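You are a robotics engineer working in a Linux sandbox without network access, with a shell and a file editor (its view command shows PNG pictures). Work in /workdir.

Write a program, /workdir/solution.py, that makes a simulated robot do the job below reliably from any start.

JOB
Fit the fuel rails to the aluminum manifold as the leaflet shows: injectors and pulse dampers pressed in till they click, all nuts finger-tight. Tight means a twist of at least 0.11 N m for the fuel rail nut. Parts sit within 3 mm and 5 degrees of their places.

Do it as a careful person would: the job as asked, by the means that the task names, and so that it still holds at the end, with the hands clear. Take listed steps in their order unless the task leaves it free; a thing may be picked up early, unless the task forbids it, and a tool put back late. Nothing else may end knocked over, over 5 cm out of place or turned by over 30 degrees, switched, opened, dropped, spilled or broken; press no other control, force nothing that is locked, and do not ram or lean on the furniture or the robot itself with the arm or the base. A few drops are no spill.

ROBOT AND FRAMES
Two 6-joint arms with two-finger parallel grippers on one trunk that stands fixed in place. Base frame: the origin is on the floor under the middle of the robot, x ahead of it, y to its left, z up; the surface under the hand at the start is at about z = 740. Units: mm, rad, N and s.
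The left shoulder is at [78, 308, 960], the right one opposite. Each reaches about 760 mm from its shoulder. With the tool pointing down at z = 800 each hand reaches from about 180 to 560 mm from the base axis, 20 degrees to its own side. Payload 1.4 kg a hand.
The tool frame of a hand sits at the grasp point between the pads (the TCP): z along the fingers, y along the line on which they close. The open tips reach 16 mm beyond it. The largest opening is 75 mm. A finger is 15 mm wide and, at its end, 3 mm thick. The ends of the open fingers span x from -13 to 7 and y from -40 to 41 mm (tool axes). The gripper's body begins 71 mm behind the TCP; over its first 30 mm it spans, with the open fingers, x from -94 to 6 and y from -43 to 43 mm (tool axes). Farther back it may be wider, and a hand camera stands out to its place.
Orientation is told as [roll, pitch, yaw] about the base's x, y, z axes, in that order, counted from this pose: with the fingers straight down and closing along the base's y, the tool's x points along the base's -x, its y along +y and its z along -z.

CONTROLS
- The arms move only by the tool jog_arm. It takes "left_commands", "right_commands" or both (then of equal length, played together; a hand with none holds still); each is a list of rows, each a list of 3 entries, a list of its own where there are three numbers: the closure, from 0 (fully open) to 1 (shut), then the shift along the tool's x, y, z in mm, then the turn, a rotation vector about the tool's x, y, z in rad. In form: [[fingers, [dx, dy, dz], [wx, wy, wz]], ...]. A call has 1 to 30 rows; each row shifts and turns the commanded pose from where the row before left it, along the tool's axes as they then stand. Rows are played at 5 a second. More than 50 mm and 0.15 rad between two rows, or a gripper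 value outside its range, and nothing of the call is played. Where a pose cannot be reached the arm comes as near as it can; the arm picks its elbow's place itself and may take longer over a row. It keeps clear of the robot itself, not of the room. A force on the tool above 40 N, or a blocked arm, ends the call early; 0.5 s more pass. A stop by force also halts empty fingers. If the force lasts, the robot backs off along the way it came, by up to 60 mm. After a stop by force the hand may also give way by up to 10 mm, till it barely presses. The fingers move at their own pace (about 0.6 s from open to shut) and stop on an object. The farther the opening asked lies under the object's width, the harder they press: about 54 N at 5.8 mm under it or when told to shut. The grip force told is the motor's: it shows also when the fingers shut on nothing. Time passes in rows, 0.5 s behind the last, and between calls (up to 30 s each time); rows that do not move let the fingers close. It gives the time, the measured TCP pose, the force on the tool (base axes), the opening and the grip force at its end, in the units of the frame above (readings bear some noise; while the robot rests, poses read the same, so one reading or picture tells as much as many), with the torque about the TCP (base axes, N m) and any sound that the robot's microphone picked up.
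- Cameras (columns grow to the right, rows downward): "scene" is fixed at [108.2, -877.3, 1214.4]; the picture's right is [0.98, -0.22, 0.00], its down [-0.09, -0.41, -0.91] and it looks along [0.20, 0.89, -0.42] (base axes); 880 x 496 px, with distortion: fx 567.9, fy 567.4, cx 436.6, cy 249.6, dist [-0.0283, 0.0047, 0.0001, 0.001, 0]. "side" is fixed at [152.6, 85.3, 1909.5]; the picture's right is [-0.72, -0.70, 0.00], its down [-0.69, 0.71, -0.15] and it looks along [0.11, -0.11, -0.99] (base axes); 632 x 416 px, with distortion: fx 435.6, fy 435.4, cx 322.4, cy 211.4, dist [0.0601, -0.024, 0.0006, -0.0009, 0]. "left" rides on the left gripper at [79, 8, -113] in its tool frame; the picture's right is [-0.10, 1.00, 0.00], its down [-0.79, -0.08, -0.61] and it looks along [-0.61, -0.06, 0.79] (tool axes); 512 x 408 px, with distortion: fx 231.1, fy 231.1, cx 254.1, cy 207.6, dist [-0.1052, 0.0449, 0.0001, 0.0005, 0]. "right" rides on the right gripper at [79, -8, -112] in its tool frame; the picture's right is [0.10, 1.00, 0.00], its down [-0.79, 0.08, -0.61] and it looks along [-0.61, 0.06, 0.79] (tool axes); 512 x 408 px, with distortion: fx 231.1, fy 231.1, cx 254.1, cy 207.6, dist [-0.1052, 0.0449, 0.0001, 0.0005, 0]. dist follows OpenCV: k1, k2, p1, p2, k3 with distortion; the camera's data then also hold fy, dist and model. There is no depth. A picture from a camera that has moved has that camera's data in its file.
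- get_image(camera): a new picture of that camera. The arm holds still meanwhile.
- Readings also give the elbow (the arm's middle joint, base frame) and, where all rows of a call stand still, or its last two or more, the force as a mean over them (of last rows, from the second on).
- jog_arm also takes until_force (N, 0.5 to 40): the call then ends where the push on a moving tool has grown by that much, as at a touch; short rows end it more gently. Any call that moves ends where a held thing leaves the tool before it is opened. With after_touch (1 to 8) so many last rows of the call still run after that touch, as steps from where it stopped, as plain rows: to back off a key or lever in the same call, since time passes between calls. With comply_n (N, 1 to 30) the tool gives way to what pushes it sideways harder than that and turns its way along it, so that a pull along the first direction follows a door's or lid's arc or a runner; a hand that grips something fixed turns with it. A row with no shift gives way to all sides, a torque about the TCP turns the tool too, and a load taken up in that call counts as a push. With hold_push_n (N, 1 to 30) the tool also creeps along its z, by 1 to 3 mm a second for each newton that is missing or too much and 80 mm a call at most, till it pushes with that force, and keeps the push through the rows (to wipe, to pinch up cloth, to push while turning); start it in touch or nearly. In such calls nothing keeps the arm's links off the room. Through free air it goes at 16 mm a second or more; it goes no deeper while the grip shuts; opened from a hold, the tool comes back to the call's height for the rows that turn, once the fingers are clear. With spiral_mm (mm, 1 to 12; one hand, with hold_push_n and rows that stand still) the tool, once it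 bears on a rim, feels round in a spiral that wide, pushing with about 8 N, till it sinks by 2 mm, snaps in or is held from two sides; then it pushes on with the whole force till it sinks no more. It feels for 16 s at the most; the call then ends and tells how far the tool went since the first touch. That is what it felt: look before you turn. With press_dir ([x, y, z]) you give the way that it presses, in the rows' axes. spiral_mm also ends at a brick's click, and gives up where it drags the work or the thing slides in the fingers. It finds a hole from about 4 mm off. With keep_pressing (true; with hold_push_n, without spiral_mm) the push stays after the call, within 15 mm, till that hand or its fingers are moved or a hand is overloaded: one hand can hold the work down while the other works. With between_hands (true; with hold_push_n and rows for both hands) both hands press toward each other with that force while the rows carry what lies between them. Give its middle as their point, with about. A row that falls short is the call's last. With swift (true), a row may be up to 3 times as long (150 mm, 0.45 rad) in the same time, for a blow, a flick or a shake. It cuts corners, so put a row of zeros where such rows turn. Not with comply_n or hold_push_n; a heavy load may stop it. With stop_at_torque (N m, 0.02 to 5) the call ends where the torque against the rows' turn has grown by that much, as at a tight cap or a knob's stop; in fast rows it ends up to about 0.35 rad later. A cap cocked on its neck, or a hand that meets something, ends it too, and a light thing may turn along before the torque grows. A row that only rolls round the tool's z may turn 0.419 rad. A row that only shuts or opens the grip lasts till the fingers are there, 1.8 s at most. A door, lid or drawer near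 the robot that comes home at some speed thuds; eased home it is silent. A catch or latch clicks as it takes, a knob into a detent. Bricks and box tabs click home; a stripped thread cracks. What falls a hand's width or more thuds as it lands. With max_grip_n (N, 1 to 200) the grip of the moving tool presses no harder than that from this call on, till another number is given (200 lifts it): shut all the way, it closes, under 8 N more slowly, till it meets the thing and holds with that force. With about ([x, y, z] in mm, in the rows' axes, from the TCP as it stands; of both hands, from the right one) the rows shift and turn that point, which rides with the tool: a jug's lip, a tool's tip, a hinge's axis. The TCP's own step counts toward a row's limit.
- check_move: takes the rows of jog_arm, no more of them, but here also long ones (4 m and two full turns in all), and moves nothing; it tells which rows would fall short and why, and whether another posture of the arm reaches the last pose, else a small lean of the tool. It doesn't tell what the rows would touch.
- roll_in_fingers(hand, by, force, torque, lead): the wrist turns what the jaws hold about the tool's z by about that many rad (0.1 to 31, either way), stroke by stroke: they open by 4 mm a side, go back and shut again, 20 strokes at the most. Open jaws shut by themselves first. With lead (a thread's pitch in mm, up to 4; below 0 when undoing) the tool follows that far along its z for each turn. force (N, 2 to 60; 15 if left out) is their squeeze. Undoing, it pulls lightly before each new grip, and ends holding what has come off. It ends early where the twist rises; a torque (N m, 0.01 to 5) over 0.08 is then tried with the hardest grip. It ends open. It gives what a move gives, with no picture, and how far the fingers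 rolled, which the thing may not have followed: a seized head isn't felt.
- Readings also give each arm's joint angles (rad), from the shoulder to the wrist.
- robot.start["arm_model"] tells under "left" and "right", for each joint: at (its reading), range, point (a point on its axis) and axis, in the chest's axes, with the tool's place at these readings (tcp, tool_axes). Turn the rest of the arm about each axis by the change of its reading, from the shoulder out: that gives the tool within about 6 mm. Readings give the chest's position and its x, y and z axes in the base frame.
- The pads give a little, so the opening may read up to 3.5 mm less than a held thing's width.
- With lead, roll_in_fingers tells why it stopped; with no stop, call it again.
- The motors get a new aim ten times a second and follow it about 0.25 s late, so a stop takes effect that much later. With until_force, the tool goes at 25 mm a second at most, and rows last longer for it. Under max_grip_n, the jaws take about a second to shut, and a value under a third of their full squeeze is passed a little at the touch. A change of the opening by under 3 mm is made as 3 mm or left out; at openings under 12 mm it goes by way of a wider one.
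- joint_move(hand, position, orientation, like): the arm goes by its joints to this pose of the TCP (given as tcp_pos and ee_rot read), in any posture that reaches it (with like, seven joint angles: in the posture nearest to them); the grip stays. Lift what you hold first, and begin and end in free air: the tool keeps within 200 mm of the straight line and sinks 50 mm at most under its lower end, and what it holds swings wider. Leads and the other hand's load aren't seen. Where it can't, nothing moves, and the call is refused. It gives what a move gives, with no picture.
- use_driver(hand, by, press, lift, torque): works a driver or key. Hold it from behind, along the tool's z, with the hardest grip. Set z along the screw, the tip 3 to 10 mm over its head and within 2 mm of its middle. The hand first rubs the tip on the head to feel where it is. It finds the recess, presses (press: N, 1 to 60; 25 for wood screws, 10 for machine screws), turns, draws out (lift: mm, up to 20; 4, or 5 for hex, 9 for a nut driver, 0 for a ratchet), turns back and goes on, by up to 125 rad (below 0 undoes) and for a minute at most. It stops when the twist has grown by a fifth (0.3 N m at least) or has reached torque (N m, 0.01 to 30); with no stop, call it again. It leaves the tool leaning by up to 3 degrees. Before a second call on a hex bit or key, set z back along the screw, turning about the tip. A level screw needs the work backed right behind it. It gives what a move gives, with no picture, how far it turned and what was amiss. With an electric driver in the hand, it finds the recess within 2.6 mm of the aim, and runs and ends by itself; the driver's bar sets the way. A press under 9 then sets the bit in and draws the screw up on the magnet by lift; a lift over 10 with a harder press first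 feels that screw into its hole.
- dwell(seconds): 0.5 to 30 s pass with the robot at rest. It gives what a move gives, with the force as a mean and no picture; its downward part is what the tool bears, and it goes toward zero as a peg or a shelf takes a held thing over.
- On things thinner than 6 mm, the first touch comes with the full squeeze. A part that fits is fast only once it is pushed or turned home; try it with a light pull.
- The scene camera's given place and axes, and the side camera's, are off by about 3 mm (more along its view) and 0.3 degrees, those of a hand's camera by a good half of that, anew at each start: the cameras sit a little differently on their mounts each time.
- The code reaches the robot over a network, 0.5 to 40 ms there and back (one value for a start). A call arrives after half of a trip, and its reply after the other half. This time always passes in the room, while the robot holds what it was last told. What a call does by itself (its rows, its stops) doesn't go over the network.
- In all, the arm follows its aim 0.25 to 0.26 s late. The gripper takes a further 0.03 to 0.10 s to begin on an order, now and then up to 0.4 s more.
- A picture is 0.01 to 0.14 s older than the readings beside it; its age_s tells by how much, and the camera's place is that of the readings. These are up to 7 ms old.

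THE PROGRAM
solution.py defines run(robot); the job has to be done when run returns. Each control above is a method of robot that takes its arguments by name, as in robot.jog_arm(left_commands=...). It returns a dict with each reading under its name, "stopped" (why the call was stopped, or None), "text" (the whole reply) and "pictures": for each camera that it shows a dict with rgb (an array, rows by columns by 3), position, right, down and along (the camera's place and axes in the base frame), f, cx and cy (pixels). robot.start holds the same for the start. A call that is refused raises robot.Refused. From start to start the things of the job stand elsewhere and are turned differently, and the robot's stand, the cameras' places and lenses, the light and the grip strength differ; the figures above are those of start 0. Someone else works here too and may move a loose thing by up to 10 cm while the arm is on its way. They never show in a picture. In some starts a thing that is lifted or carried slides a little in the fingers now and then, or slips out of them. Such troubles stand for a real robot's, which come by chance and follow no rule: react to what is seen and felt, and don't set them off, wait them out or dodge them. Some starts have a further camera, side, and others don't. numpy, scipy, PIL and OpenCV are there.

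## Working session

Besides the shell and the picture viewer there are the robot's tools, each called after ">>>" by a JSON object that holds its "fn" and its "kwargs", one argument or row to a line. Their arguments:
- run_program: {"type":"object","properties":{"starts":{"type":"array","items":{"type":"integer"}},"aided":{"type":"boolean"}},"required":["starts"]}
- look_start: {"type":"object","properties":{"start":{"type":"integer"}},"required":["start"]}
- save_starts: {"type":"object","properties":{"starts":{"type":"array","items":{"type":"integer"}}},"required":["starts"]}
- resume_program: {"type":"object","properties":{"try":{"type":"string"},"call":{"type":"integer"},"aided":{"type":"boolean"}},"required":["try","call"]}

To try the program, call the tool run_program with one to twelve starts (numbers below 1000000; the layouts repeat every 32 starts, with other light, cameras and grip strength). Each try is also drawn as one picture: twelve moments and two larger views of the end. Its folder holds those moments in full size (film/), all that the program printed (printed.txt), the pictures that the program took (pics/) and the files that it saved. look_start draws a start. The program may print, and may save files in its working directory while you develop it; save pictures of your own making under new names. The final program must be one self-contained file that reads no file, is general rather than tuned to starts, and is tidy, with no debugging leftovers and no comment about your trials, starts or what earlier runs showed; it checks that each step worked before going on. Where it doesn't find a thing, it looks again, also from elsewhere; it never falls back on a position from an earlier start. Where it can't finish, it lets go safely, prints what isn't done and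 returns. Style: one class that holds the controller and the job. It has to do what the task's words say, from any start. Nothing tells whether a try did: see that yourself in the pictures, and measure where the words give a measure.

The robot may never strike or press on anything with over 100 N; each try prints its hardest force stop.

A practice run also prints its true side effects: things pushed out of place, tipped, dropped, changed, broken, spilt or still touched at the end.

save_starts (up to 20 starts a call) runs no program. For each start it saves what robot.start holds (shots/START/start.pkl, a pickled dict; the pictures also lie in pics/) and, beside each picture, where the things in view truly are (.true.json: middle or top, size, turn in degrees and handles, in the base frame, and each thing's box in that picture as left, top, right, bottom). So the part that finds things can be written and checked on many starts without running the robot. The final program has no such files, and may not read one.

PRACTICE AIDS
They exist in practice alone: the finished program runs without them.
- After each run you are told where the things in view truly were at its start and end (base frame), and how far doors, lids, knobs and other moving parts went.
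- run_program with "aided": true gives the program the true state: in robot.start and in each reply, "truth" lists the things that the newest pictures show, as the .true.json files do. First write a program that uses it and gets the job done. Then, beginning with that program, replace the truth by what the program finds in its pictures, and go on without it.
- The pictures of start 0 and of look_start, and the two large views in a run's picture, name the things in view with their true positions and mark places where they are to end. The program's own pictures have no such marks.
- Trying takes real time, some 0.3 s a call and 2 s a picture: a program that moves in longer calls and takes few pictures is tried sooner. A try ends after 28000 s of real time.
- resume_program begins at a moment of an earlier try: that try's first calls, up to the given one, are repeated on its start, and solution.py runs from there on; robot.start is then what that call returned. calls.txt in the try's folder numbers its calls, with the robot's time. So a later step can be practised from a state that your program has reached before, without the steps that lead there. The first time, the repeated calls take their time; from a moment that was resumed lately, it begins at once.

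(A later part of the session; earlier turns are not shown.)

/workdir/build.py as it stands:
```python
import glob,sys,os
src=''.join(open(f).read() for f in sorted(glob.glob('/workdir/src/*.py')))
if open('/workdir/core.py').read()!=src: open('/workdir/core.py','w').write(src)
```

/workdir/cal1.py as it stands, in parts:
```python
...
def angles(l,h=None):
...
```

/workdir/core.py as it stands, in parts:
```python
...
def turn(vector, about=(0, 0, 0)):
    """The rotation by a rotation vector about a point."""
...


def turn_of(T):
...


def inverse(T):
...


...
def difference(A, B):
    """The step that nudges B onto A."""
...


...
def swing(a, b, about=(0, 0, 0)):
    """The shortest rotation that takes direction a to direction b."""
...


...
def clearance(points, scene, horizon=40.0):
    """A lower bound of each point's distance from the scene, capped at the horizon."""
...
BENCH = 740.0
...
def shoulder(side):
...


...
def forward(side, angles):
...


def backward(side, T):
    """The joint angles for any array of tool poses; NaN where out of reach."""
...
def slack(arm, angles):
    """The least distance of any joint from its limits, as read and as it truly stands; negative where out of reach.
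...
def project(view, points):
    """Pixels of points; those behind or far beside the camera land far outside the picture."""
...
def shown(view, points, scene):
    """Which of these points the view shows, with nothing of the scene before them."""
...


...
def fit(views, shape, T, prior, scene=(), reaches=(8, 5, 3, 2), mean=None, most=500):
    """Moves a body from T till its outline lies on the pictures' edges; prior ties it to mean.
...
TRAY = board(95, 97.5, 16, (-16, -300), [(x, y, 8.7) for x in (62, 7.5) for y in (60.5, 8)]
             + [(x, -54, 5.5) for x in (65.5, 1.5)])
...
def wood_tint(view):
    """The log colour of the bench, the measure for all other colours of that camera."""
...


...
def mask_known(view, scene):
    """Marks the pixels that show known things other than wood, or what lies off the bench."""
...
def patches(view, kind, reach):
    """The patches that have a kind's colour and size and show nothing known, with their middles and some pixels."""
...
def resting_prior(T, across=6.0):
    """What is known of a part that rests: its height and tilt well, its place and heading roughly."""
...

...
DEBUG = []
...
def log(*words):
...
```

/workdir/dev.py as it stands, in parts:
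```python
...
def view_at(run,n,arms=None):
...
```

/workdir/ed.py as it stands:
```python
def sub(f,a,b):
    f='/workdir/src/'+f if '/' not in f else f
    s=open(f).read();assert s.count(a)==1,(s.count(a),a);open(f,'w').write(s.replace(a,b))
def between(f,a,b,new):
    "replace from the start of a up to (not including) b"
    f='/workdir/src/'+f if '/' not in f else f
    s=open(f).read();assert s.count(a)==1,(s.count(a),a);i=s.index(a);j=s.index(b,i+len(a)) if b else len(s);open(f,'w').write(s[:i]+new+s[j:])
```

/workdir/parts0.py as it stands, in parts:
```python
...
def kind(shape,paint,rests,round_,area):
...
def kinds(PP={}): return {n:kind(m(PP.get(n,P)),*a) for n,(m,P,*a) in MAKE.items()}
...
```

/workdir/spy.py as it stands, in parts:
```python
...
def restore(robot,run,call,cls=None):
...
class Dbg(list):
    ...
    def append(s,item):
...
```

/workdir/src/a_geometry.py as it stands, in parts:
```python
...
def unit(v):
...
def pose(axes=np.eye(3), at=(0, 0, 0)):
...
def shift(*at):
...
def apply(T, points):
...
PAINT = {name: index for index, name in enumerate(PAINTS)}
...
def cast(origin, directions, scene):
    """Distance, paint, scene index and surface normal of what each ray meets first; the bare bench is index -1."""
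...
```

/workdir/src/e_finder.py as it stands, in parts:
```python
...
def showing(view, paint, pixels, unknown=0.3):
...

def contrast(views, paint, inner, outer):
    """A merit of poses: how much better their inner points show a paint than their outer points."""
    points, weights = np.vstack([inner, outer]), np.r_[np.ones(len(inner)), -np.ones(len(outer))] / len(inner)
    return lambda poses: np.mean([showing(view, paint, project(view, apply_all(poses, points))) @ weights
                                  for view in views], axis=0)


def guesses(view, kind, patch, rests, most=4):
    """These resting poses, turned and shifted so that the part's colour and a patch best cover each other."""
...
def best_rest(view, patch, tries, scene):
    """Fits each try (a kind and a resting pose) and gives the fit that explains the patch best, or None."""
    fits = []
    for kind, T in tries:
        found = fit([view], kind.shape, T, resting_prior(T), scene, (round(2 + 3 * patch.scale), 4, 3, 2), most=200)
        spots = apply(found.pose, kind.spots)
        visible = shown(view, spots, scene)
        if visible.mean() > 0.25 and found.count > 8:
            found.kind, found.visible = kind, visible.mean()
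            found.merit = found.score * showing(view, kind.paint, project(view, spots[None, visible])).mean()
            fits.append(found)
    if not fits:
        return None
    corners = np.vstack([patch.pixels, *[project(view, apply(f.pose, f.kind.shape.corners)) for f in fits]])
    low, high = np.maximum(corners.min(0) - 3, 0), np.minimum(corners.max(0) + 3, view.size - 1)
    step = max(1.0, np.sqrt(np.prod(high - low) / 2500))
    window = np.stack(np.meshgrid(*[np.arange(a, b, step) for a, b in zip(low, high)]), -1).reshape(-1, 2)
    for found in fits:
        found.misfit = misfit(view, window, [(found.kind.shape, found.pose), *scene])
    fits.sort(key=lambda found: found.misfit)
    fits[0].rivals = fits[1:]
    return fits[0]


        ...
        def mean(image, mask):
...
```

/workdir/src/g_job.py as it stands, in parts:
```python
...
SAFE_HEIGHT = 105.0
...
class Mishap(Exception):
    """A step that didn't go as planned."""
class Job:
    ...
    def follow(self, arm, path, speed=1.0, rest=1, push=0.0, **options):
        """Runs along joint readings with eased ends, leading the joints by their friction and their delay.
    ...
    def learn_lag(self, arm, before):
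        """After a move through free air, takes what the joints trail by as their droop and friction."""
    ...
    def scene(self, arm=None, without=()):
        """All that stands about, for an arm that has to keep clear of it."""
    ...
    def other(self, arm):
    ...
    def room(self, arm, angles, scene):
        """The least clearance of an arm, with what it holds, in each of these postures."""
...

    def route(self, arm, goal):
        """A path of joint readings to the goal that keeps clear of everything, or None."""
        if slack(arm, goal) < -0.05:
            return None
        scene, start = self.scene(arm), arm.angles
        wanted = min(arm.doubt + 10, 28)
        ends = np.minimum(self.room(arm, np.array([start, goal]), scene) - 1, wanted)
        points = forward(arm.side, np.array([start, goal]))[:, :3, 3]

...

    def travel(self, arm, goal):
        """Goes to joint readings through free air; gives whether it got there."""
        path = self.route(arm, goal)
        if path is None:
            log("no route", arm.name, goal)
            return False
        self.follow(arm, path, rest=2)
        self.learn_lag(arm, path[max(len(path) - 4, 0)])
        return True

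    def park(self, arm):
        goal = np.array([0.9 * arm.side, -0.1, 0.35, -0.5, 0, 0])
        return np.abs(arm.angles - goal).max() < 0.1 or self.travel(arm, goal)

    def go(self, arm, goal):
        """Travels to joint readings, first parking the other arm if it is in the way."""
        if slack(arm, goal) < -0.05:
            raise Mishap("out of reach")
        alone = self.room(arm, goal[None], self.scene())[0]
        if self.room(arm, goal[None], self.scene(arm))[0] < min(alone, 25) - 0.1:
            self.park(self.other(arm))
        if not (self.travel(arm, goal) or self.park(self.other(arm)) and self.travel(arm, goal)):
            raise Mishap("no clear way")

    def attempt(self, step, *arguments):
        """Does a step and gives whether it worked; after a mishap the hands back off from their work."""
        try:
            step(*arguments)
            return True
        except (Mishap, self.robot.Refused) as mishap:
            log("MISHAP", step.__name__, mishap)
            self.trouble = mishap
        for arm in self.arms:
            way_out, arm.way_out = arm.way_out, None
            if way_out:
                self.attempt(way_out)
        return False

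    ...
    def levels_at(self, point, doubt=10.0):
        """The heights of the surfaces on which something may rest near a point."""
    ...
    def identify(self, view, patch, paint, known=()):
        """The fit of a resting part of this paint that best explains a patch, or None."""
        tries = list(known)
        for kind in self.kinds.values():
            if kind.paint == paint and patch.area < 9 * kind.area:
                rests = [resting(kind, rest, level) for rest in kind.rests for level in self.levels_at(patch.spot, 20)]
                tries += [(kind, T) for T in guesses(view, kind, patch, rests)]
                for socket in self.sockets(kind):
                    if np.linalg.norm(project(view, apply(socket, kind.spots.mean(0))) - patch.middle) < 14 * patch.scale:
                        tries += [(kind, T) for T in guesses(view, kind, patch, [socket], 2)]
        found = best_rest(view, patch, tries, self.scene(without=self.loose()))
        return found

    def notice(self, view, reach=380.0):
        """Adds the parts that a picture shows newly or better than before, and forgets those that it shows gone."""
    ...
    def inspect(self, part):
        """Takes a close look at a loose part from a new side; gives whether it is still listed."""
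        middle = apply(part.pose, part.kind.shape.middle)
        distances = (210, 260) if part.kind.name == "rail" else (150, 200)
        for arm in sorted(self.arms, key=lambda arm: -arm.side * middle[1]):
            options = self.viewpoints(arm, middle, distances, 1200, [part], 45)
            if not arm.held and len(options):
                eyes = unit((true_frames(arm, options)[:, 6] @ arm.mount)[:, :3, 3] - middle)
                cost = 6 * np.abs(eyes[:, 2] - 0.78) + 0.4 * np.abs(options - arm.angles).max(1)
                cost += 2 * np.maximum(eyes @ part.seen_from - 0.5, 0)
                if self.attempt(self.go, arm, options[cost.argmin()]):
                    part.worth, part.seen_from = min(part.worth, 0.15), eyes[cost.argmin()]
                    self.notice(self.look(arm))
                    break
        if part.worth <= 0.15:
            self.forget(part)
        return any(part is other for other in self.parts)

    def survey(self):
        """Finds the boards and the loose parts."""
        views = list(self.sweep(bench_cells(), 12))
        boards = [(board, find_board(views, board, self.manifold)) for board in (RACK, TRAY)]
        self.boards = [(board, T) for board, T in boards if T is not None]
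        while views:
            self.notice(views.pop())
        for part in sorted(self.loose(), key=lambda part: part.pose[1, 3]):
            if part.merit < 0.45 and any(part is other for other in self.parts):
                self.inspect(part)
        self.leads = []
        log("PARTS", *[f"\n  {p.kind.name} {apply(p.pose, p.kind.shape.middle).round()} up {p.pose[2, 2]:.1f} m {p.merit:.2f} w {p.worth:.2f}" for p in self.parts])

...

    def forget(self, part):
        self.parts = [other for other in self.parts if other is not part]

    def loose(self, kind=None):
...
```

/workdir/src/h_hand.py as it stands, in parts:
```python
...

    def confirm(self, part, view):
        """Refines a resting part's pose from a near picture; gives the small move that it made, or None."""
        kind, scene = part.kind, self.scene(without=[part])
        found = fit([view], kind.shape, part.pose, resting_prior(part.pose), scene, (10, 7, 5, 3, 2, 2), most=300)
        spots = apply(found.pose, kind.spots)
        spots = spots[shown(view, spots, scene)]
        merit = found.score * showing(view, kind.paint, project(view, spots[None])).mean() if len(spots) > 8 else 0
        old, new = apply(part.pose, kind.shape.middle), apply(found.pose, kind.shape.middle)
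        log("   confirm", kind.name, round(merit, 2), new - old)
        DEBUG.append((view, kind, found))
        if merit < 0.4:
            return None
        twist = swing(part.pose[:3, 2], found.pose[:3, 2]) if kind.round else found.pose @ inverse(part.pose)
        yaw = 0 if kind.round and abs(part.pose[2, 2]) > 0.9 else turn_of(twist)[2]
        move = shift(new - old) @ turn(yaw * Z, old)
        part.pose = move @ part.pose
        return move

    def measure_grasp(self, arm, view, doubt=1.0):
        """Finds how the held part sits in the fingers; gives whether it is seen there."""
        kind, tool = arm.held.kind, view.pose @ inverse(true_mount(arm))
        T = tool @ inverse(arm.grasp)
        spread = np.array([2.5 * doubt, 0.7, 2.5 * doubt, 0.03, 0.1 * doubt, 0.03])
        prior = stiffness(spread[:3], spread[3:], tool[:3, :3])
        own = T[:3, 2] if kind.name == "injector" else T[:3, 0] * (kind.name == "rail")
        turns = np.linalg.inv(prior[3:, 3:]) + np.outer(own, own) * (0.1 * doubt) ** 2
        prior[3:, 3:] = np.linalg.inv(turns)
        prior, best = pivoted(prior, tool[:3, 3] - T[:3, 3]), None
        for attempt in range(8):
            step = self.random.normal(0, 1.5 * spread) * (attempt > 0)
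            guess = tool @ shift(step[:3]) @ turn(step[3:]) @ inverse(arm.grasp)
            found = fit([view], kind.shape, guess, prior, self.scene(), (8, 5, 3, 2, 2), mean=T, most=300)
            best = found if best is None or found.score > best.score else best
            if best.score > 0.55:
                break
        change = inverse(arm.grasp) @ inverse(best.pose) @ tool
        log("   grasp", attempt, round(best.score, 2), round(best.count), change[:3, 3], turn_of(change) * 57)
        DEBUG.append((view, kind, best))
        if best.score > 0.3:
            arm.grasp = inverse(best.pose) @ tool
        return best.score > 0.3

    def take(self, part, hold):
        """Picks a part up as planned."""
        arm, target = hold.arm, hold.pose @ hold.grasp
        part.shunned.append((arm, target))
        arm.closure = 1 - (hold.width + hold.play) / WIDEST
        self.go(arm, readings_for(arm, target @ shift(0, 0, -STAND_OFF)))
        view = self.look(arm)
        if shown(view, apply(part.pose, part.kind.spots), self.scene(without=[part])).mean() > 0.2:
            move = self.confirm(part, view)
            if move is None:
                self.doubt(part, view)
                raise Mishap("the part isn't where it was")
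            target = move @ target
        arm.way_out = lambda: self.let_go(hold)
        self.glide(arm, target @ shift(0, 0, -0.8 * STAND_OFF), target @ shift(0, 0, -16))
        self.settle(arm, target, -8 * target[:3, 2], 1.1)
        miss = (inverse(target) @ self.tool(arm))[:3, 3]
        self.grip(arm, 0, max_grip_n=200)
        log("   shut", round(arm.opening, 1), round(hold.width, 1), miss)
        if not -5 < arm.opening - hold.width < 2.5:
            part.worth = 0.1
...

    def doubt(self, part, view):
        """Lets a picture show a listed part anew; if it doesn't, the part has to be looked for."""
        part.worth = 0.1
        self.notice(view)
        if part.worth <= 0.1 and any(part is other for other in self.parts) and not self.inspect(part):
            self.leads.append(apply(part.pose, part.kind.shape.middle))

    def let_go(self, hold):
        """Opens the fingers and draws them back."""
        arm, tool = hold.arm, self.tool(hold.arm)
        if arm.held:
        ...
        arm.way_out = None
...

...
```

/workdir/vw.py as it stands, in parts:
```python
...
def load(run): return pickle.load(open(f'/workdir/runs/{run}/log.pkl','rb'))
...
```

```bash
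cd /workdir && for s in 0 5 13; do echo "== $s"; grep -v "settle\|drift" runs/032_start$s/out.txt | grep -B6 -A2 -m2 "no route" | cut -c1-150 | head -22; done; grep -v "settle\|drift" runs/032_start13/out.txt | grep -B5 -A3 "seen in the fingers\|left the tool" | cut -c1-150 | head -40
```

```text
== 0
 644 #329 DONE injector
 644 #329 PLAN injector [21.91] l@[290 403] t91 l30 w16.3 | l@[339 526] t91 l29 w16.3 | l@[339 526] t91 l41 w29.8 | l@rack[326 374] t0 l50 w29.8 | l@r
 655 #331    confirm injector 0.6 [-0.92 -1.56  0.43]
 662 #336    shut 15.8 16.3 [-0.39 -0.76 -0.13]
 664 #338    grasp 0 0.57 114 [ 0.43 -0.33  0.05] [-1.4   0.58  0.09]
 664 #338 PLAN 12.7 l@[339 526] t91 l29 w15.8 | l@[339 526] t91 l41 w29.8 | l@rack[326 374] t0 l50 w29.8 | l@rack[326 374] t0 l12 w28.9 | l@seat[334 1
 664 #338 no route left [ 0.52  0.47  0.57 -1.24  0.48  1.23]
 668 #339 no route left [ 0.52  0.47  0.57 -1.24  0.48  1.23]
 668 #339 MISHAP deliver no clear way
 668 #339 PLAN 12.7 l@[339 526] t91 l29 w15.8 | l@[339 526] t91 l41 w29.8 | l@rack[326 374] t0 l50 w29.8 | l@rack[326 374] t0 l12 w28.9 | l@seat[334 1
== 5
 792 #407 sweep left 11 10 11
 792 #407 PLAN injector [7.19] l@[312 526] t91 l35 w29.8 | l@seat[380 189] t0 l57 w29.8
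 795 #409    confirm injector 0.6 [-0.43  1.12  0.32]
 801 #414    shut 29.2 29.8 [ 0.22 -0.15  0.21]
 802 #416    grasp 0 0.58 140 [ 0.    0.07 -1.53] [-0.53  1.08 -0.3 ]
 802 #416 PLAN 2.3 l@seat[380 189] t0 l56 w29.2
 802 #416 no route left [-0.43  0.1   1.28 -2.4   0.16  0.12]
 806 #417 no route left [-0.43  0.1   1.28 -2.4   0.16  0.12]
 806 #417 MISHAP deliver no clear way
 806 #417 PLAN 5.3 l@seat[380 189] t0 l56 w29.2
== 13
 427 #189 PLAN injector [16.72 16.71  7.44] l@[391 368] t0 l24 w29.2 | l@seat[471  42] t0 l24 w29.2
 440 #192    confirm injector 0.63 [-0.84  0.42  0.3 ]
 446 #196    shut 29.3 29.2 [ 1.04 -0.54  1.56]
 447 #198    grasp 0 0.57 88 [-0.06  0.25  0.5 ] [-0.45 -0.11  1.73]
 447 #198 PLAN 2.3 l@seat[471  42] t0 l24 w29.3
 447 #199 jog_arm stopped in row 5 (left hand): the held thing left the tool; the commanded pose is now the measured one >> stopped in row 5 (left han
 450 #200 MISHAP deliver stopped in row 5 (left hand): the held thing left the tool; the commanded pose is now the measured one
 452 #202 sweep left 11 10 11
 452 #202 PLAN injector [16.72 16.74 16.61] l@[387 382] t91 l6 w29.8 | l@[351 529] t91 l6 w29.8 | l@[351 529] t91 l51 w29.8 | l@rack[449 303] t0 l40 w
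 460 #204    confirm injector 0.54 [ 1.47 -0.18 -0.1 ]
--
 811 #381    shut 63.1 64.0 [ 0.88  0.24 -0.62]
 812 #383    grasp 0 0.67 156 [-0.01  0.04  0.24] [-0.15 -1.8   0.2 ]
 812 #383 PLAN 12.4 l@[382 489] t91 l36 w63.1 | l@[382 489] t91 l41 w29.8 | l@rack[334 366] t0 l50 w29.8 | l@rack[334 366] t0 l12 w28.9 | l@seat[339  
 822 #386    grasp 7 0.26 157 [-0.09  0.    0.3 ] [-0.08  0.19 -0.54]
 822 #386    grasp 7 0.26 158 [-0.19 -0.    0.52] [-0.   0.4 -0.6]
 822 #386 MISHAP deliver the part isn't seen in the fingers
 822 #386 PLAN 12.4 l@[382 489] t91 l36 w63.1 | l@[382 489] t91 l41 w29.8 | l@rack[334 366] t0 l50 w29.8 | l@rack[334 366] t0 l12 w28.9 | l@seat[339  
 825 #388    grasp 7 0.26 157 [-0.05  0.    0.28] [-0.05  0.06 -0.53]
 825 #388    grasp 7 0.27 158 [-0.15 -0.    0.49] [ 0.    0.13 -0.59]
 825 #388 MISHAP deliver the part isn't seen in the fingers
 825 #388 PLAN 12.4 l@[382 489] t91 l36 w63.1 | l@[382 489] t91 l41 w29.8 | l@rack[334 366] t0 l50 w29.8 | l@rack[334 366] t0 l12 w28.9 | l@seat[339  
 842 #396 PLAN injector [20.47 25.53] l@[572 225] t91 l43 w64.0 | l@[322 534] t91 l43 w64.0 | l@[322 534] t91 l41 w29.8 | l@rack[334 366] t0 l50 w29.8
 852 #398    confirm injector 0.61 [ 0.64 -0.03  0.08]
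 856 #401    shut 62.7 64.0 [ 0.28 -0.2  -0.43]
 857 #403    grasp 0 0.61 152 [0.13 0.03 0.47] [-0.17 -1.98  0.39]
 857 #403 PLAN 12.6 l@[322 534] t91 l45 w62.7 | l@[322 534] t91 l41 w29.8 | l@rack[334 366] t0 l50 w29.8 | l@rack[334 366] t0 l12 w28.9 | l@seat[339  
 867 #406    grasp 7 0.18 151 [-0.61  0.03 -0.09] [-0.03 -0.95  0.03]
 867 #406    grasp 7 0.18 153 [-0.93  0.01 -0.04] [-0.09  0.15  0.07]
 867 #406 MISHAP deliver the part isn't seen in the fingers
 867 #406 PLAN 12.6 l@[322 534] t91 l45 w62.7 | l@[322 534] t91 l41 w29.8 | l@rack[334 366] t0 l50 w29.8 | l@rack[334 366] t0 l12 w28.9 | l@seat[339  
 870 #408    grasp 7 0.19 152 [-0.57  0.01 -0.16] [-0.01 -0.86  0.05]
 870 #408    grasp 7 0.19 153 [-0.79  0.02 -0.11] [-0.03  0.02  0.11]
 870 #408 MISHAP deliver the part isn't seen in the fingers
 870 #408 PLAN 12.6 l@[322 534] t91 l45 w62.7 | l@[322 534] t91 l41 w29.8 | l@rack[334 366] t0 l50 w29.8 | l@rack[334 366] t0 l12 w28.9 | l@seat[339  
 889 #417 PLAN injector [25.3  23.83] l@[572 228] t91 l20 w18.5 | l@[258 546] t91 l20 w18.5 | l@[258 546] t91 l35 w29.8 | l@rack[392 365] t0 l57 w29.8
 902 #419    confirm injector 0.48 [-3.18 -0.68 -0.66]
```

```bash
cd /workdir && ls runs/032_start0/*.pkl runs/032_start5/*.pkl; cat dev.py | head -60; cat mm.py; cat t7.py
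```

```text
runs/032_start0/state102.pkl
runs/032_start0/state404.pkl
runs/032_start0/state639.pkl
runs/032_start5/state445.pkl
runs/032_start5/state691.pkl
runs/032_start5/state94.pkl
import subprocess,pickle,sys,time,os
exec(open('/workdir/build.py').read())
from core import *
from vw import *
np.set_printoptions(precision=2,suppress=True,linewidth=170)
def draw(view,items,scene=(),f=2,box=None,col=(255,255,0),raw=None):
    x0,y0,x1,y1=box or (0,0,*view.size)
    im=zoom(np.clip(view.image if raw is None else raw,0,255).astype(np.uint8),x0,y0,x1,y1,f).copy()
    for k,(shape,T) in enumerate(items):
        e=outline(view,shape,T,[*scene,*[it for j,it in enumerate(items) if j!=k]],3000)
        for u in (project(view,apply(T,e.points))-[x0,y0]+.5)*f-.5:
            cv2.circle(im,(int(u[0]*16),int(u[1]*16)),8,col,-1,cv2.LINE_AA,4)
    return im
def around(view,P,r):
    u=project(view,P);x=int(np.clip(u[0]-r,0,view.size[0]-2*r));y=int(np.clip(u[1]-r,0,view.size[1]-2*r));return (x,y,x+2*r,y+2*r)
def motions(B,alt):
    DP=np.zeros((len(alt),len(B.points),3))
    for i,s in enumerate(B.solids):
        m=np.flatnonzero(B.owners==i)
        if not len(m): continue
        a,b=s.edges[:,0],s.edges[:,1];t=np.clip(((B.points[m][:,None]-a)*(b-a)).sum(2)/((b-a)**2).sum(1),0,1)
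        j=np.linalg.norm(a+t[...,None]*(b-a)-B.points[m][:,None],axis=2).argmin(1);t=t[np.arange(len(m)),j][:,None]
        for k,S in enumerate(alt):
            c=S[i].corners
            if c.shape==s.corners.shape and np.allclose(c,s.corners): continue
            d=lambda p:c[np.linalg.norm(p[:,None]-c,axis=2).argmin(1)]-p
            DP[k,m]=np.clip(((1-t)*d(a[j])+t*d(b[j]))/.05,-3,3)
    return DP
def calibrate(make,P,free,groups,iters=5,reaches=(4,3,2,2,2),sig=2.0,verbose=True):
    """groups: list of Record(views,pose,prior,scene); refines shape parameters and each group's pose."""
    P=dict(P);P00=dict(P)
    for g in groups: g.mean=getattr(g,'mean',g.pose)
    for it in range(iters):
        reach=reaches[min(it,len(reaches)-1)];B=make(P);alt=[make({**P,k:P[k]+.05}).solids for k in free];n=len(free)
        DP=motions(B,alt)
        H=np.eye(n)/sig**2;b=-np.array([P[k]-P00[k] for k in free])/sig**2;sc=[]
        for g in groups:
            r=fit(g.views,B,g.pose,g.prior,getattr(g,'scene',()),reaches=(reach,reach),mean=g.mean,most=1200);g.pose=r.pose;g.score=r.score;sc.append(r.score)
            A=np.zeros((6+n,6+n));c=np.zeros(6+n);A[:6,:6]=g.prior;c[:6]=-g.prior@difference(g.pose,g.mean)
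            for v in g.views:
                e=outline(v,B,g.pose,getattr(g,'scene',()),1200)
                if len(e.rows)<4: continue
                f=find_edges(v,e,g.pose,reach);J=slopes(v,apply(g.pose,e.points),f.normal,g.pose[:3,3]);own=B.owners[e.rows]
                Js=np.einsum('nj,knj->nk',J[:,:3]@g.pose[:3,:3],DP[:,e.rows])
                J=np.c_[J,Js];w=e.weights*f.strength/(1+(f.offset/(reach/3))**2)**2
                A+=J.T@(J*w[:,None]);c+=J.T@(w*f.offset)
            K=A[6:,:6]@np.linalg.inv(A[:6,:6]);H+=A[6:,6:]-K@A[:6,6:];b+=c[6:]-K@c[:6]
        d=np.linalg.solve(H,b)*1.3
        for k,x in zip(free,d): P[k]+=x
        if verbose: print('score',round(np.mean(sc),3),'step',round(np.abs(d).max(),2))
    sd=np.sqrt(np.diag(np.linalg.inv(H)))
    print(' '.join(f'{k}={P[k]:.2f}({s:.2f})' for k,s in zip(free,sd)))
    return P
def views_of(run,f='views.pkl'):
    arms,man,V=pickle.load(open(f'/workdir/runs/{run}/{f}','rb'))
    for v in V:
        v.image=v.image.astype(np.float32);v.likeness={};v.arm=[a for a in arms if a.name==v.name][0]
        v.pose=true_frames(v.arm,v.angles,v.pull)[6]@true_mount(v.arm);v.own=hand_scene(inverse(true_mount(v.arm)),getattr(v,'opening',75))
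    return arms,man,V
def u8(v,g=1): return np.clip(v.image*g,0,255).astype(np.uint8)
import sys,glob,os
from dev import *
# mm.py RUN start:call[:k] ... -> v/a.png montage of fits
ims=[];L=[];cols=5;size=300
for a in sys.argv[2:]:
    if '=' in a: exec(a);continue
    s,n,*k=a.split(':')
    for p in sorted(glob.glob(f'runs/{sys.argv[1]}_start{s}/fits/{n}_*{k[0] if k else ""}*')):
        im=cv2.imread(p)[...,::-1];f=size/im.shape[0];ims.append(cv2.resize(im,None,fx=f,fy=f,interpolation=cv2.INTER_AREA));L.append(s+':'+p.split('/')[-1][:-4])
mont(ims,min(cols,len(ims)),'a',L)
from spy import *
TR=pickle.load(open('truth.pkl','rb'))
def world(n,base=('016_start0',92)):
    "a job with the true layout n"
    j=restore(None,*base);s=pickle.load(open(f'shots/{n}/start.pkl','rb'));j.robot=Record(start=s,calls=0);lg=core.log;core.log=lambda *a:0
    j.seats=seats();j.parts=[];j.manifold=None;V=j.fixed_views(False);j.find_manifold(V);j.manifold=shift(*(j.manifold[:2,3]/50).round()*50,740)
    for v in V: v.wood=wood_tint(v)
    j.find_leaflet(V);core.log=lg
    j.boards=[(b,j.manifold@shift(*b.usual,0)) for b in (RACK,TRAY)];j.parts=[]
    for t in TR[n]:
        k=j.kinds[[x for x in ('injector','spacer','nut','damper','rail') if x in t['name']][0]]
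        if t['tilt']<20: T=spin(2,np.radians(t['yaw']));z=t['foot_top_z'][0]
        elif t['tilt']>160: T=spin(0,np.pi);z=t['foot_top_z'][1]
        else:
            T=resting(k,k.rests[1] if k.name=='injector' else k.rests[-1],740);z=T[2,3]
            if k.name=='injector': T=spin(2,np.radians(t['yaw'])-heading(T[:3,0]))@T
        T[2,3]=z;T[:2,3]+=np.array(t['centre'][:2])-apply(T,k.shape.middle)[:2]
        j.parts.append(Record(kind=k,pose=T,seat=None,shunned=[],merit=1,worth=1))
    for i,(b,T) in enumerate(j.boards):
        for d in sorted(itertools.product(range(-30,31,6),repeat=2),key=lambda d:np.hypot(*d)):
            U=shift(*d,0)@T
            if min(clearance(apply(p.pose,p.kind.spots),[(b.shape,U)]).min() for p in j.parts if apply(p.pose,p.kind.shape.corners)[:,2].min()<741)>3: j.boards[i]=(b,U);break
    return j
def draw_world(j,f=1.2,marks=()):
    im=np.full((int(620*f),int(1300*f),3),60,np.uint8);px=lambda p:np.int32(np.c_[650-p[:,1],760-p[:,0]]*f)
    for s,T in sorted(j.scene(),key=lambda x:-x[0].radius):
        for o in s.solids: cv2.fillConvexPoly(im,cv2.convexHull(px(apply(T,o.corners))),list(PAINTS.values())[o.paint])
    for m in marks: cv2.circle(im,tuple(map(int,px(m[None])[0])),int(45*f),(255,255,0),1)
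    return im
if __name__=='__main__':
  for n in eval(sys.argv[1]):
    j=world(n);out=[];t=time.time()
    for name in sys.argv[2].split(','):
        k=j.kinds[name]
        for other in j.kinds:
            if other==name: break
            for s in j.seats[other]:
                if s.part is None:
                    p=(j.loose(j.kinds[other]) or [None])[0]
                    if p: p.pose=j.manifold@s.place;p.seat=s;s.part=p
        for s in j.seats[name]:
            if not j.loose(k): break
            (c,H),p=min(((j.plan(p,s),p) for p in j.loose(k)),key=lambda x:x[0][0])
            if not H: (c,H),p=min(((j.plan(p,s,makeshift=True),p) for p in j.loose(k)),key=lambda x:x[0][0]);out.append('m')
            out.append(f'{c:.0f}' if H else f'INF{apply(p.pose,k.shape.middle)[:2].round()}{j.seats[name].index(s) if 0 else ""}')
            p.pose=j.manifold@s.place;p.seat=s;s.part=p
        out.append('|')
    print(n,j.manifold[:2,3],*out,f'{time.time()-t:.0f}s',flush=True)
```

```bash
cd /workdir && python3 mm.py 032 13:386:injector 13:406:injector 13:297 27:411 27:593 13:545 3:222 13:168 >/dev/null 2>&1; ls -la v/a.png
```

```text
-rw-r--r-- 1 agent agent 1096722 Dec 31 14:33 v/a.png
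```

View /workdir/v/a.png

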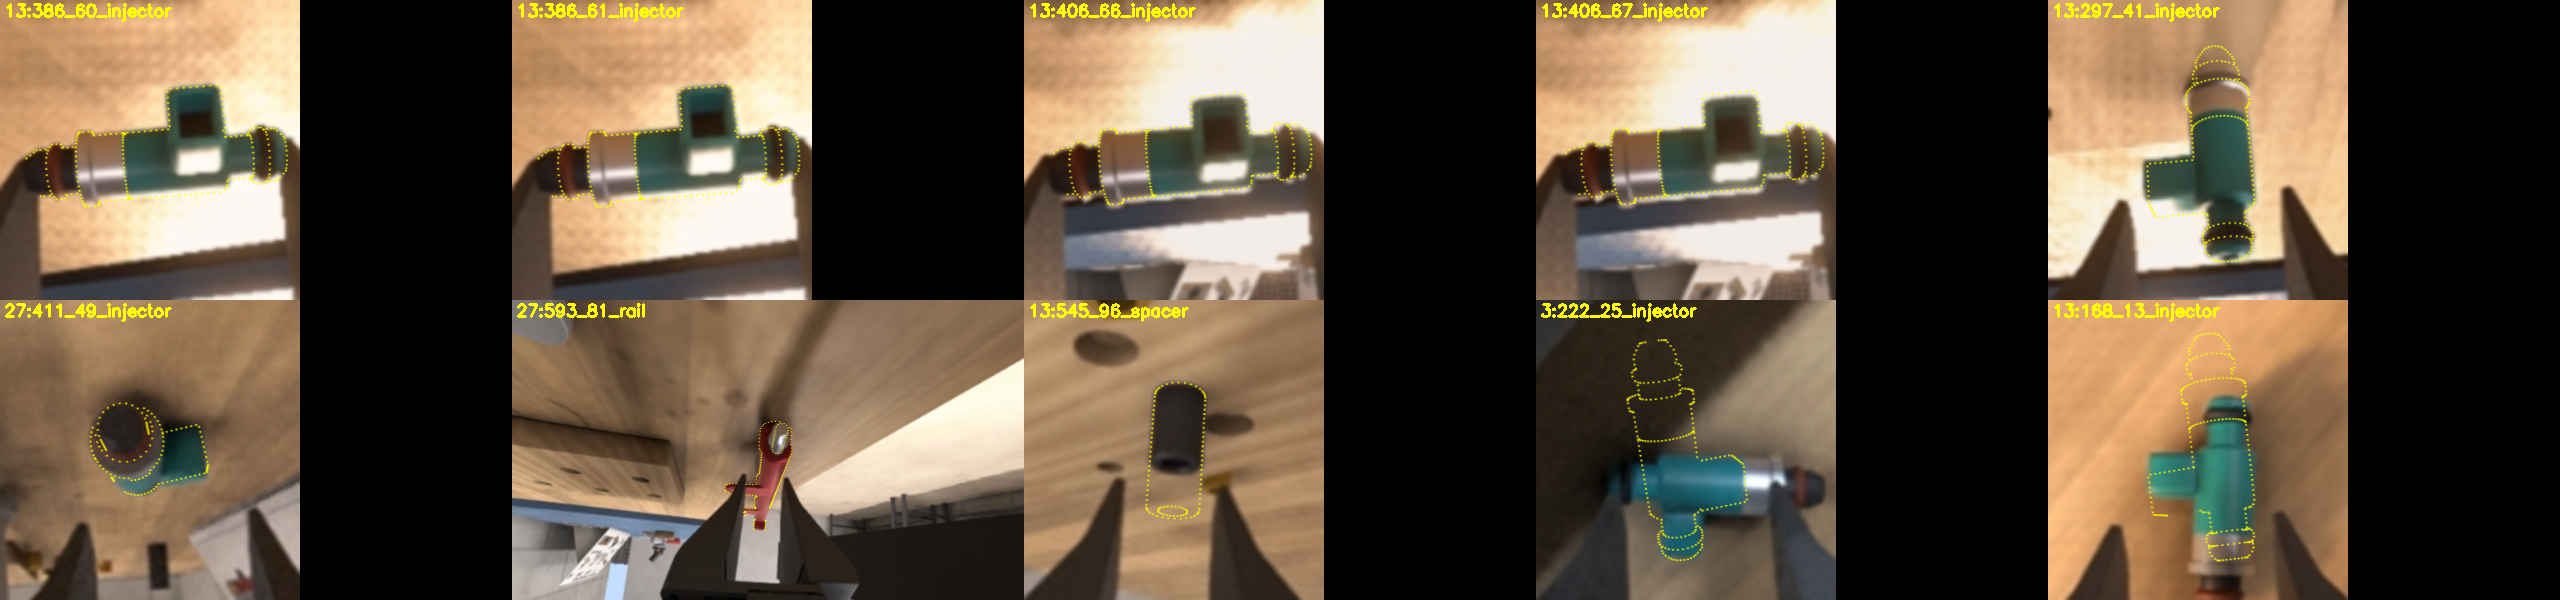

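```bash
cd /workdir && ls runs/032_start3 | head -20; grep -v "settle\|drift" runs/032_start3/out.txt | awk '/CHECKPOINT 433/{exit} {print}' | grep -B9 "DONE injector" | grep -E "PLAN|grasp|down|press" | cut -c1-120 | tail -32
```

```text
calls.txt
film
film.png
fits
out.txt
pics
printed.txt
solution.py
state433.pkl
state506.pkl
state98.pkl
views
 304 #131    grasp 0 0.61 151 [ 0.19  0.06 -0.45] [0.66 0.58 0.88]
 310 #136    down [-0.88 -0.68  1.57 -0.25  0.39 -0.29] [-0.4 -1.3  4.5]
 311 #137    press 8.0 [ 0.21  0.15 -0.2  -0.05  0.11  0.02] [ 0.6 -1.4  6.5]
 312 #138    press 16.0 [-2.39 -0.1  -3.14  0.28  0.14 -0.29] [ 1.3 -2.8 16.6]
 378 #168 PLAN 1.5 l@seat[471   2] t0 l39 w28.6
 384 #170    grasp 0 0.62 142 [ 0.07 -0.1  -0.73] [-1.09  0.48 -1.74]
 390 #175    down [-0.23 -0.75  2.08  0.03  0.14  0.09] [-0.4  0.6  4.1]
 391 #176    press 8.0 [-0.97 -0.84 -0.38 -0.01  0.12 -0.21] [0.8 0.  6.3]
 393 #177    press 16.0 [-1.25  0.13 -2.69 -0.    0.29 -0.16] [-2.   2.6 15.9]
 394 #178    press 24.0 [-3.93  3.8  -6.47  0.62  0.77 -0.2 ] [-2.4  0.7 23.5]
 452 #208    grasp 7 0.43 151 [-0.34 -0.09  0.42] [0.97 1.01 0.34]
 452 #208 PLAN 1.5 l@seat[471  92] t0 l39 w28.6
 457 #210    grasp 0 0.6 148 [-0.06 -0.04  0.06] [0.03 0.22 0.31]
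 463 #215    down [-0.94 -1.26  2.28 -0.38  0.06 -0.25] [-1.4 -0.5  6.1]
 464 #216    press 8.0 [-0.08 -0.03 -0.53  0.01 -0.1  -0.13] [ 0.2 -1.4  7. ]
 466 #217    press 16.0 [-1.98  0.22 -2.86  0.44 -0.02 -0.47] [-1.   0.7 16. ]
 573 #266    grasp 7 0.52 134 [ 0.21 -0.25 -0.17] [0.9  0.23 1.08]
 573 #266 PLAN 1.6 l@seat[339 -88] t0 l24 w28.6
 580 #268    grasp 0 0.6 127 [-0.27  0.07  0.37] [-0.04  0.21 -0.08]
 587 #274    down [-0.83 -0.88  2.35  0.31  0.3  -0.23] [ 0.1 -0.9  4.7]
 588 #275    press 8.0 [-0.76 -0.55 -0.33 -0.1   0.02 -0.09] [ 1.6 -3.   8.1]
 686 #327    grasp 0 0.66 106 [-0.52 -0.09  0.79] [ 0.04  0.9  -0.94]
 698 #338    down [ 0.41 -0.21  2.55 -0.22 -0.14 -0.16] [-0.1 -0.2  6.2]
 700 #339    press 8.0 [-0.16 -0.16 -0.17  0.    0.04 -0.  ] [-1.   1.3  6.1]
 701 #340    press 16.0 [-0.85 -0.23 -1.08  0.23 -0.07 -0.15] [-2.   2.2 12.7]
 702 #341    press 24.0 [-0.22  0.68 -3.29  0.34 -0.07 -0.11] [-2.3  1.4 20.9]
 865 #418 PLAN 1.5 l@seat[339  92] t0 l12 w28.6
 873 #421    grasp 0 0.6 92 [-0.02 -0.02  0.11] [-0.12  0.58  0.51]
 880 #427    down [ 0.42 -0.13  2.71  0.04 -0.47  0.05] [ 1.3 -0.8  5.2]
 881 #428    press 8.0 [ 0.46 -0.26 -0.42 -0.   -0.26 -0.11] [0.7 0.1 5.2]
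 882 #429    press 16.0 [ 1.04  0.59 -1.33  0.11 -0.27 -0.06] [ 2.1 -0.8 12.3]
 884 #430    press 24.0 [ 1.9   0.98 -2.92  0.21 -0.34  0.07] [ 0.  -1.7 20. ]
```

```bash
cd /workdir && cp -r src src_ctx6 && cat > e1.py <<'E'
from ed import *
sub('e_finder.py','''def contrast(views''','''def paint_shown(view, kind, T, scene):
    """The share of a part that nothing else hides, and how well its paint shows where it should."""
    spots = apply(T, kind.spots)
    spots = spots[shown(view, spots, scene)]
    bare = cast(view.pose[:3, 3], unit(spots - view.pose[:3, 3]), [(kind.shape, T)])[1] == PAINT[kind.paint]
    bare |= bare.sum() < 6
    return len(spots) / len(kind.spots), showing(view, kind.paint, project(view, spots[None, bare])).mean() if len(spots) else 0.0


def contrast(views''')
between('e_finder.py','''        spots = apply(found.pose, kind.spots)
        visible = shown''','''    if not fits:''','''        found.visible, painted = paint_shown(view, kind, found.pose, scene)
        if found.visible > 0.25 and found.count > 8:
            found.kind, found.merit = kind, found.score * painted
            fits.append(found)
''')
sub('e_finder.py','''    fits.sort(key=lambda found: found.misfit)
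    fits[0].rivals = fits[1:]
    return fits[0]''','''    fits.sort(key=lambda found: found.misfit - 0.6 * found.merit)
    fits[0].rivals = fits[1:]
    return fits[0]''')
sub('g_job.py','''                tries += [(kind, T) for T in guesses(view, kind, patch, rests)]
''','''                if kind.name == "spacer" and BENCH + TRAY.height in self.levels_at(patch.spot, 20):
                    rests += [shift(0, 0, BENCH + TRAY.height - sunk) for sunk in (7, 14)]
                tries += [(kind, T) for T in guesses(view, kind, patch, rests)]
''')
sub('g_job.py','''        found = best_rest(view, patch, tries, self.scene(without=self.loose()))
        return found''','''        return best_rest(view, patch, tries, self.scene(without=self.loose()))''')
E
PYTHONPATH=/workdir python3 e1.py; grep -n "def view_at" -A16 vw.py dev.py spy.py | head -40; grep -n "def cast" -A28 src/a_geometry.py
```

```text
dev.py:61:def view_at(run,n,arms=None):
dev.py-62-    d=pickle.load(open(f'/workdir/runs/{run}/views/{n}.pkl','rb'));v=Record(**d);v.image=cv2.imdecode(d['jpg'],1).astype(np.float32);v.likeness={}
dev.py-63-    v.arm=[a for a in arms if a.name==v.name][0] if arms else Record(name=v.name,side=v.side,errors=v.errors,mount=v.mount)
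dev.py-64-    v.pose=true_frames(v.arm,v.angles,v.pull)[6]@true_mount(v.arm);v.own=hand_scene(inverse(true_mount(v.arm)),v.opening);return v
dev.py-65-def numbers(run): return sorted(int(f[:-4]) for f in os.listdir(f'/workdir/runs/{run}/views'))
154:def cast(origin, directions, scene):
155-    """Distance, paint, scene index and surface normal of what each ray meets first; the bare bench is index -1."""
156-    depth = np.full(len(directions), np.inf)
157-    paint = np.full(len(directions), PAINT["wood"])
158-    owner = np.full(len(directions), -1)
159-    normal = np.tile(Z, (len(directions), 1))
160-    for index, (shape, T) in enumerate(scene):
161-        eye = apply(inverse(T), origin)
162-        rays = directions @ T[:3, :3]
163-        to_body = shape.middle - eye
164-        near = np.flatnonzero(to_body @ to_body - np.maximum(rays @ to_body, 0) ** 2 < shape.radius ** 2)
165-        if not len(near):
166-            continue
167-        to_solids = shape.middles - eye
168-        crossing = (to_solids ** 2).sum(1) - np.maximum(rays[near] @ to_solids.T, 0) ** 2 < shape.radii ** 2
169-        for k in np.flatnonzero(crossing.any(0)):
170-            s, rows = shape.solids[k], near[crossing[:, k]]
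171-            slope = rays[rows] @ s.planes[:, :3].T + 1e-12
172-            reach = -(s.planes[:, :3] @ eye + s.planes[:, 3]) / slope
173-            entries = np.where(slope < 0, reach, -np.inf)
174-            enter, leave = entries.max(1), np.where(slope > 0, reach, np.inf).min(1)
175-            hit = (enter < leave) & (enter > 0) & (enter < depth[rows])
176-            rows = rows[hit]
177-            depth[rows], paint[rows], owner[rows] = enter[hit], s.paint, index
178-            normal[rows] = s.planes[entries[hit].argmax(1), :3] @ T[:3, :3].T
179-    return depth, paint, owner, normal
180-
181-
182-def clearance(points, scene, horizon=40.0):
```

```bash
cd /workdir && cat > e2.py <<'E'
from ed import *
between('g_job.py','''    def route(self''','''    def travel(''','''    def route(self, arm, goal, care):
        """A path of joint readings to the goal that keeps clear of everything, or None; care scales the margins."""
        scene, start = self.scene(arm), arm.angles
        wanted = max(28 * care, min(arm.doubt, 18) + 3) if arm.doubt < 18 else 28
        ends = np.minimum(self.room(arm, np.array([start, goal]), scene) - 1, wanted)
        points = forward(arm.side, np.array([start, goal]))[:, :3, 3]

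        def leg(a, b):
            return np.linspace(a, b, int(np.abs((b - a) * [500, 500, 400, 240, 180, 100]).sum() / 22) + 2)[1:]

        def clear(a, b):
            path = leg(a, b)
            spots = forward(arm.side, path)[:, :3, 3]
            apart = np.linalg.norm(spots[:, None] - points, axis=2)
            apart = care * (apart + 60 * np.linalg.norm(path[:, None] - [start, goal], axis=2))
            high = spots[:, 2] >= np.minimum((points[:, 2] - 12 + 0.5 * apart).min(1), BENCH + SAFE_HEIGHT)
            return high.all() and (self.room(arm, path, scene) >= np.minimum((ends + 0.12 * apart).min(1), wanted)).all()

        def lifted(angles):
            T = forward(arm.side, angles)
            inward = unit((shoulder(arm.side) - T[:3, 3]) * [1, 1, 0]) * np.sign(angles[1])
            tries = backward(arm.side, np.array([shift(up * Z + back * inward) @ T for up in (70, 150) for back in (0, 50)]))
            return list(tries[slack(arm, tries) > 0])

        nodes = [start, goal, *lifted(start), *lifted(goal)]
        known = {}
        for _ in range(3):
            apart = np.linalg.norm((np.array(nodes)[:, None] - nodes) * [2, 2, 2, 1, 1, 1], axis=2) + 0.3
            while True:
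                for (i, j), free in known.items():
                    apart[i, j] = apart[j, i] = apart[i, j] if free else 0
                before = dijkstra(apart, indices=1, return_predecessors=True)[1]
                if before[0] < 0:
                    break
                order = [0]
                while order[-1] != 1:
                    order.append(before[order[-1]])
                for i, j in zip(order, order[1:]):
                    if not known.setdefault((i, j), (i, j) in known or clear(nodes[i], nodes[j])):
                        break
                else:
                    return np.vstack([leg(nodes[i], nodes[j]) for i, j in zip(order, order[1:])])
            for low, high, spread, count in ((-0.1, 1.1, 0.35, 5), (0, 0, 0.15, 2), (1, 1, 0.15, 2)):
                tries = start + self.random.uniform(low, high, (60, 1)) * (goal - start)
                tries += spread * self.random.normal(-np.eye(6)[1], 1, (60, 6))
                tries = tries[slack(arm, tries) > 0]
                if len(tries):
                    nodes += list(tries[np.argsort(-self.room(arm, tries, scene), kind="stable")[:count]])
        return None

''')
between('g_job.py','''    def travel(''','''    def attempt(''','''    def travel(self, arm, goal):
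        """Goes to joint readings through free air."""
        if slack(arm, goal) < -0.05:
            raise Mishap("out of reach")
        path = next((path for path in (self.route(arm, goal, care) for care in (1, 0.5, 0.2)) if path is not None), None)
        if path is None:
            log("no route", arm.name, arm.angles, goal, self.room(arm, np.array([arm.angles, goal]), self.scene(arm)))
            raise Mishap("no clear way")
        self.follow(arm, path, rest=2)
        self.learn_lag(arm, path[max(len(path) - 4, 0)])

    def park(self, arm):
        goal = np.array([0.9 * arm.side, -0.1, 0.35, -0.5, 0, 0])
        if np.abs(arm.angles - goal).max() > 0.1:
            self.travel(arm, goal)

    def go(self, arm, goal):
        """Travels to joint readings, with the other arm out of the way."""
        self.park(self.other(arm))
        self.travel(arm, goal)

''')
sub('g_job.py','''wanted = max(28 * care, min(arm.doubt, 18) + 3) if arm.doubt < 18 else 28''','''wanted = min(care * (arm.doubt + 10), 28)''')
between('h_hand.py','''    def confirm(''','''    def measure_grasp''','''    def confirm(self, part, view):
        """Refines a resting part's pose from a near picture, and gives the small move that it made."""
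        kind, T, scene = part.kind, part.pose, self.scene(without=[part])
        found = fit([view], kind.shape, T, resting_prior(T), scene, (10, 7, 5, 3, 2, 2), most=300)
        merit = found.score * paint_shown(view, kind, found.pose, scene)[1]
        old, new = apply(T, kind.shape.middle), apply(found.pose, kind.shape.middle)
        log("   confirm", kind.name, round(merit, 2), round(found.score, 2), new - old)
        DEBUG.append((view, kind, found))
        if merit < 0.33 and not (self.doubt(part, view) and part.kind is kind and
                                 clearance(apply(part.pose, kind.spots), [(kind.shape, found.pose)]).max() < 1):
            raise Mishap("the part isn't where it was")
        twist = swing(T[:3, 2], found.pose[:3, 2]) if kind.round else found.pose @ inverse(T)
        yaw = 0 if kind.round and abs(T[2, 2]) > 0.9 else turn_of(twist)[2]
        move = shift(new - old) @ turn(yaw * Z, old)
        part.pose = move @ T
        return move

''')
sub('h_hand.py','''            move = self.confirm(part, view)
            if move is None:
                self.doubt(part, view)
                raise Mishap("the part isn't where it was")
            target = move @ target
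''','''            target = self.confirm(part, view) @ target
''')
between('h_hand.py','''    def doubt(''','''    def let_go''','''    def doubt(self, part, view):
        """Gives whether a picture shows a listed part anew; if it doesn't, the part has to be looked for."""
        part.worth = 0.1
        self.notice(view)
        shown_anew = part.worth > 0.1
        if not shown_anew and self.listed(part) and not self.inspect(part):
            self.leads.append(apply(part.pose, part.kind.shape.middle))
        return shown_anew

''')
sub('g_job.py','''        return any(part is other for other in self.parts)

    def survey''','''        return self.listed(part)

    def survey''')
sub('g_job.py','''if part.merit < 0.45 and any(part is other for other in self.parts):''','''if part.merit < 0.45 and self.listed(part):''')
sub('g_job.py','''    def forget(self''','''    def listed(self, part):
        return any(part is other for other in self.parts)

    def forget(self''')
sub('h_hand.py','''        if best.score > 0.3:
            arm.grasp = inverse(best.pose) @ tool
        return best.score > 0.3''','''        seen = best.score > 0.3 or best.score > 0.15 and np.linalg.norm(difference(best.pose, T) * [1, 1, 1, 30, 30, 30]) < 2
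        if seen:
            arm.grasp = inverse(best.pose) @ tool
        return seen''')
E
PYTHONPATH=/workdir python3 e2.py; cat > t9.py <<'E'
from spy import *
core.DEBUG=[]
for s,ck,n in [(3,98,222),(3,98,352),(13,100,168),(13,100,297),(27,100,411),(13,525,545),(13,525,1058)]:
    j=restore(None,f'032_start{s}',ck);j.robot=Record(calls=0)
    v=view_at(f'032_start{s}',n,j.arms);j.parts=[];v.wood=wood_tint(v);t=time.time()
    mask_known(v,j.scene())
    for name in ('injector','spacer'):
        k=j.kinds[name]
        for p in patches(v,k,230):
            f=j.identify(v,p,k.paint)
            if f: print(s,n,name,apply(f.pose,f.kind.shape.middle).round(),[(round(r.merit,2),round(r.misfit,2)) for r in [f]+f.rivals[:3]],round(time.time()-t,1))
            else: print(s,n,name,'none',p.spot.round())
E
python3 t9.py 2>&1 | sed 's/np.float64//g;s/np.float32//g'
```

```text
3 222 injector [230. 133. 749.] [((0.59), (2.55)), ((0.19), (2.49)), ((0.07), (2.53)), ((0.08), (2.56))] 0.2
3 222 spacer none [293. 243. 758.]
3 352 injector [230. 133. 749.] [((0.61), (2.44)), ((0.2), (2.43)), ((0.1), (2.51)), ((0.09), (2.56))] 0.2
3 352 spacer [147.  34. 748.] [((0.7), (1.96)), ((0.69), (1.96)), ((0.12), (2.23))] 0.3
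3 352 spacer [147. 291. 748.] [((0.26), (1.7)), ((0.02), (1.65))] 0.4
13 168 injector [245. 539. 750.] [((0.66), (1.46)), ((0.19), (1.62)), ((0.11), (1.66)), ((0.12), (1.66))] 0.2
13 168 spacer [151. 401. 748.] [((0.23), (1.45)), ((0.09), (1.6)), ((0.04), (1.76))] 0.3
13 168 spacer [152. 439. 748.] [((0.11), (1.37)), ((0.13), (1.4)), ((0.05), (1.45)), ((0.01), (1.62))] 0.4
27 411 spacer [596.  41. 748.] [((0.14), (2.28)), ((0.13), (2.31))] 0.1
13 545 spacer [ 435. -256.  764.] [((0.47), (1.08)), ((0.37), (1.19)), ((0.12), (2.34))] 0.1
13 1058 spacer [ 434. -257.  764.] [((0.46), (0.96)), ((0.45), (0.96)), ((0.22), (1.72))] 0.1
```

```bash
cd /workdir && python3 -c "
import pickle,numpy as np
T=pickle.load(open('truth.pkl','rb'))
for k in ('injector','spacer','nut','damper','rail'):
    P=np.array([t['centre'] for n in T for t in T[n] if k in t['name']]);print(k,len(P),P.min(0),P.max(0),np.sort(P[:,0])[:5],np.sort(P[:,0])[-6:])
print([(n,t['centre'],t['tilt']) for n in T for t in T[n] if 'damper' in t['name']][:12])
"
```

```text
injector 192 [206. -66. 749.] [749. 565. 780.] [206. 210. 219. 220. 221.] [690. 690. 704. 706. 709. 749.]
spacer 128 [ 182. -570.  747.] [751. 171. 766.] [182. 185. 216. 219. 220.] [690. 700. 702. 711. 714. 751.]
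nut 127 [ 172. -492.  745.] [695. 136. 761.] [172. 193. 224. 227. 230.] [602. 603. 606. 613. 683. 695.]
damper 1 [539.  14. 754.] [539.  14. 754.] [539.] [539.]
rail 319 [ 172. -570.  745.] [751. 389. 766.] [172. 182. 185. 193. 197.] [695. 700. 702. 711. 714. 751.]
[(22, [539.0, 14.0, 754.0], 0)]
```

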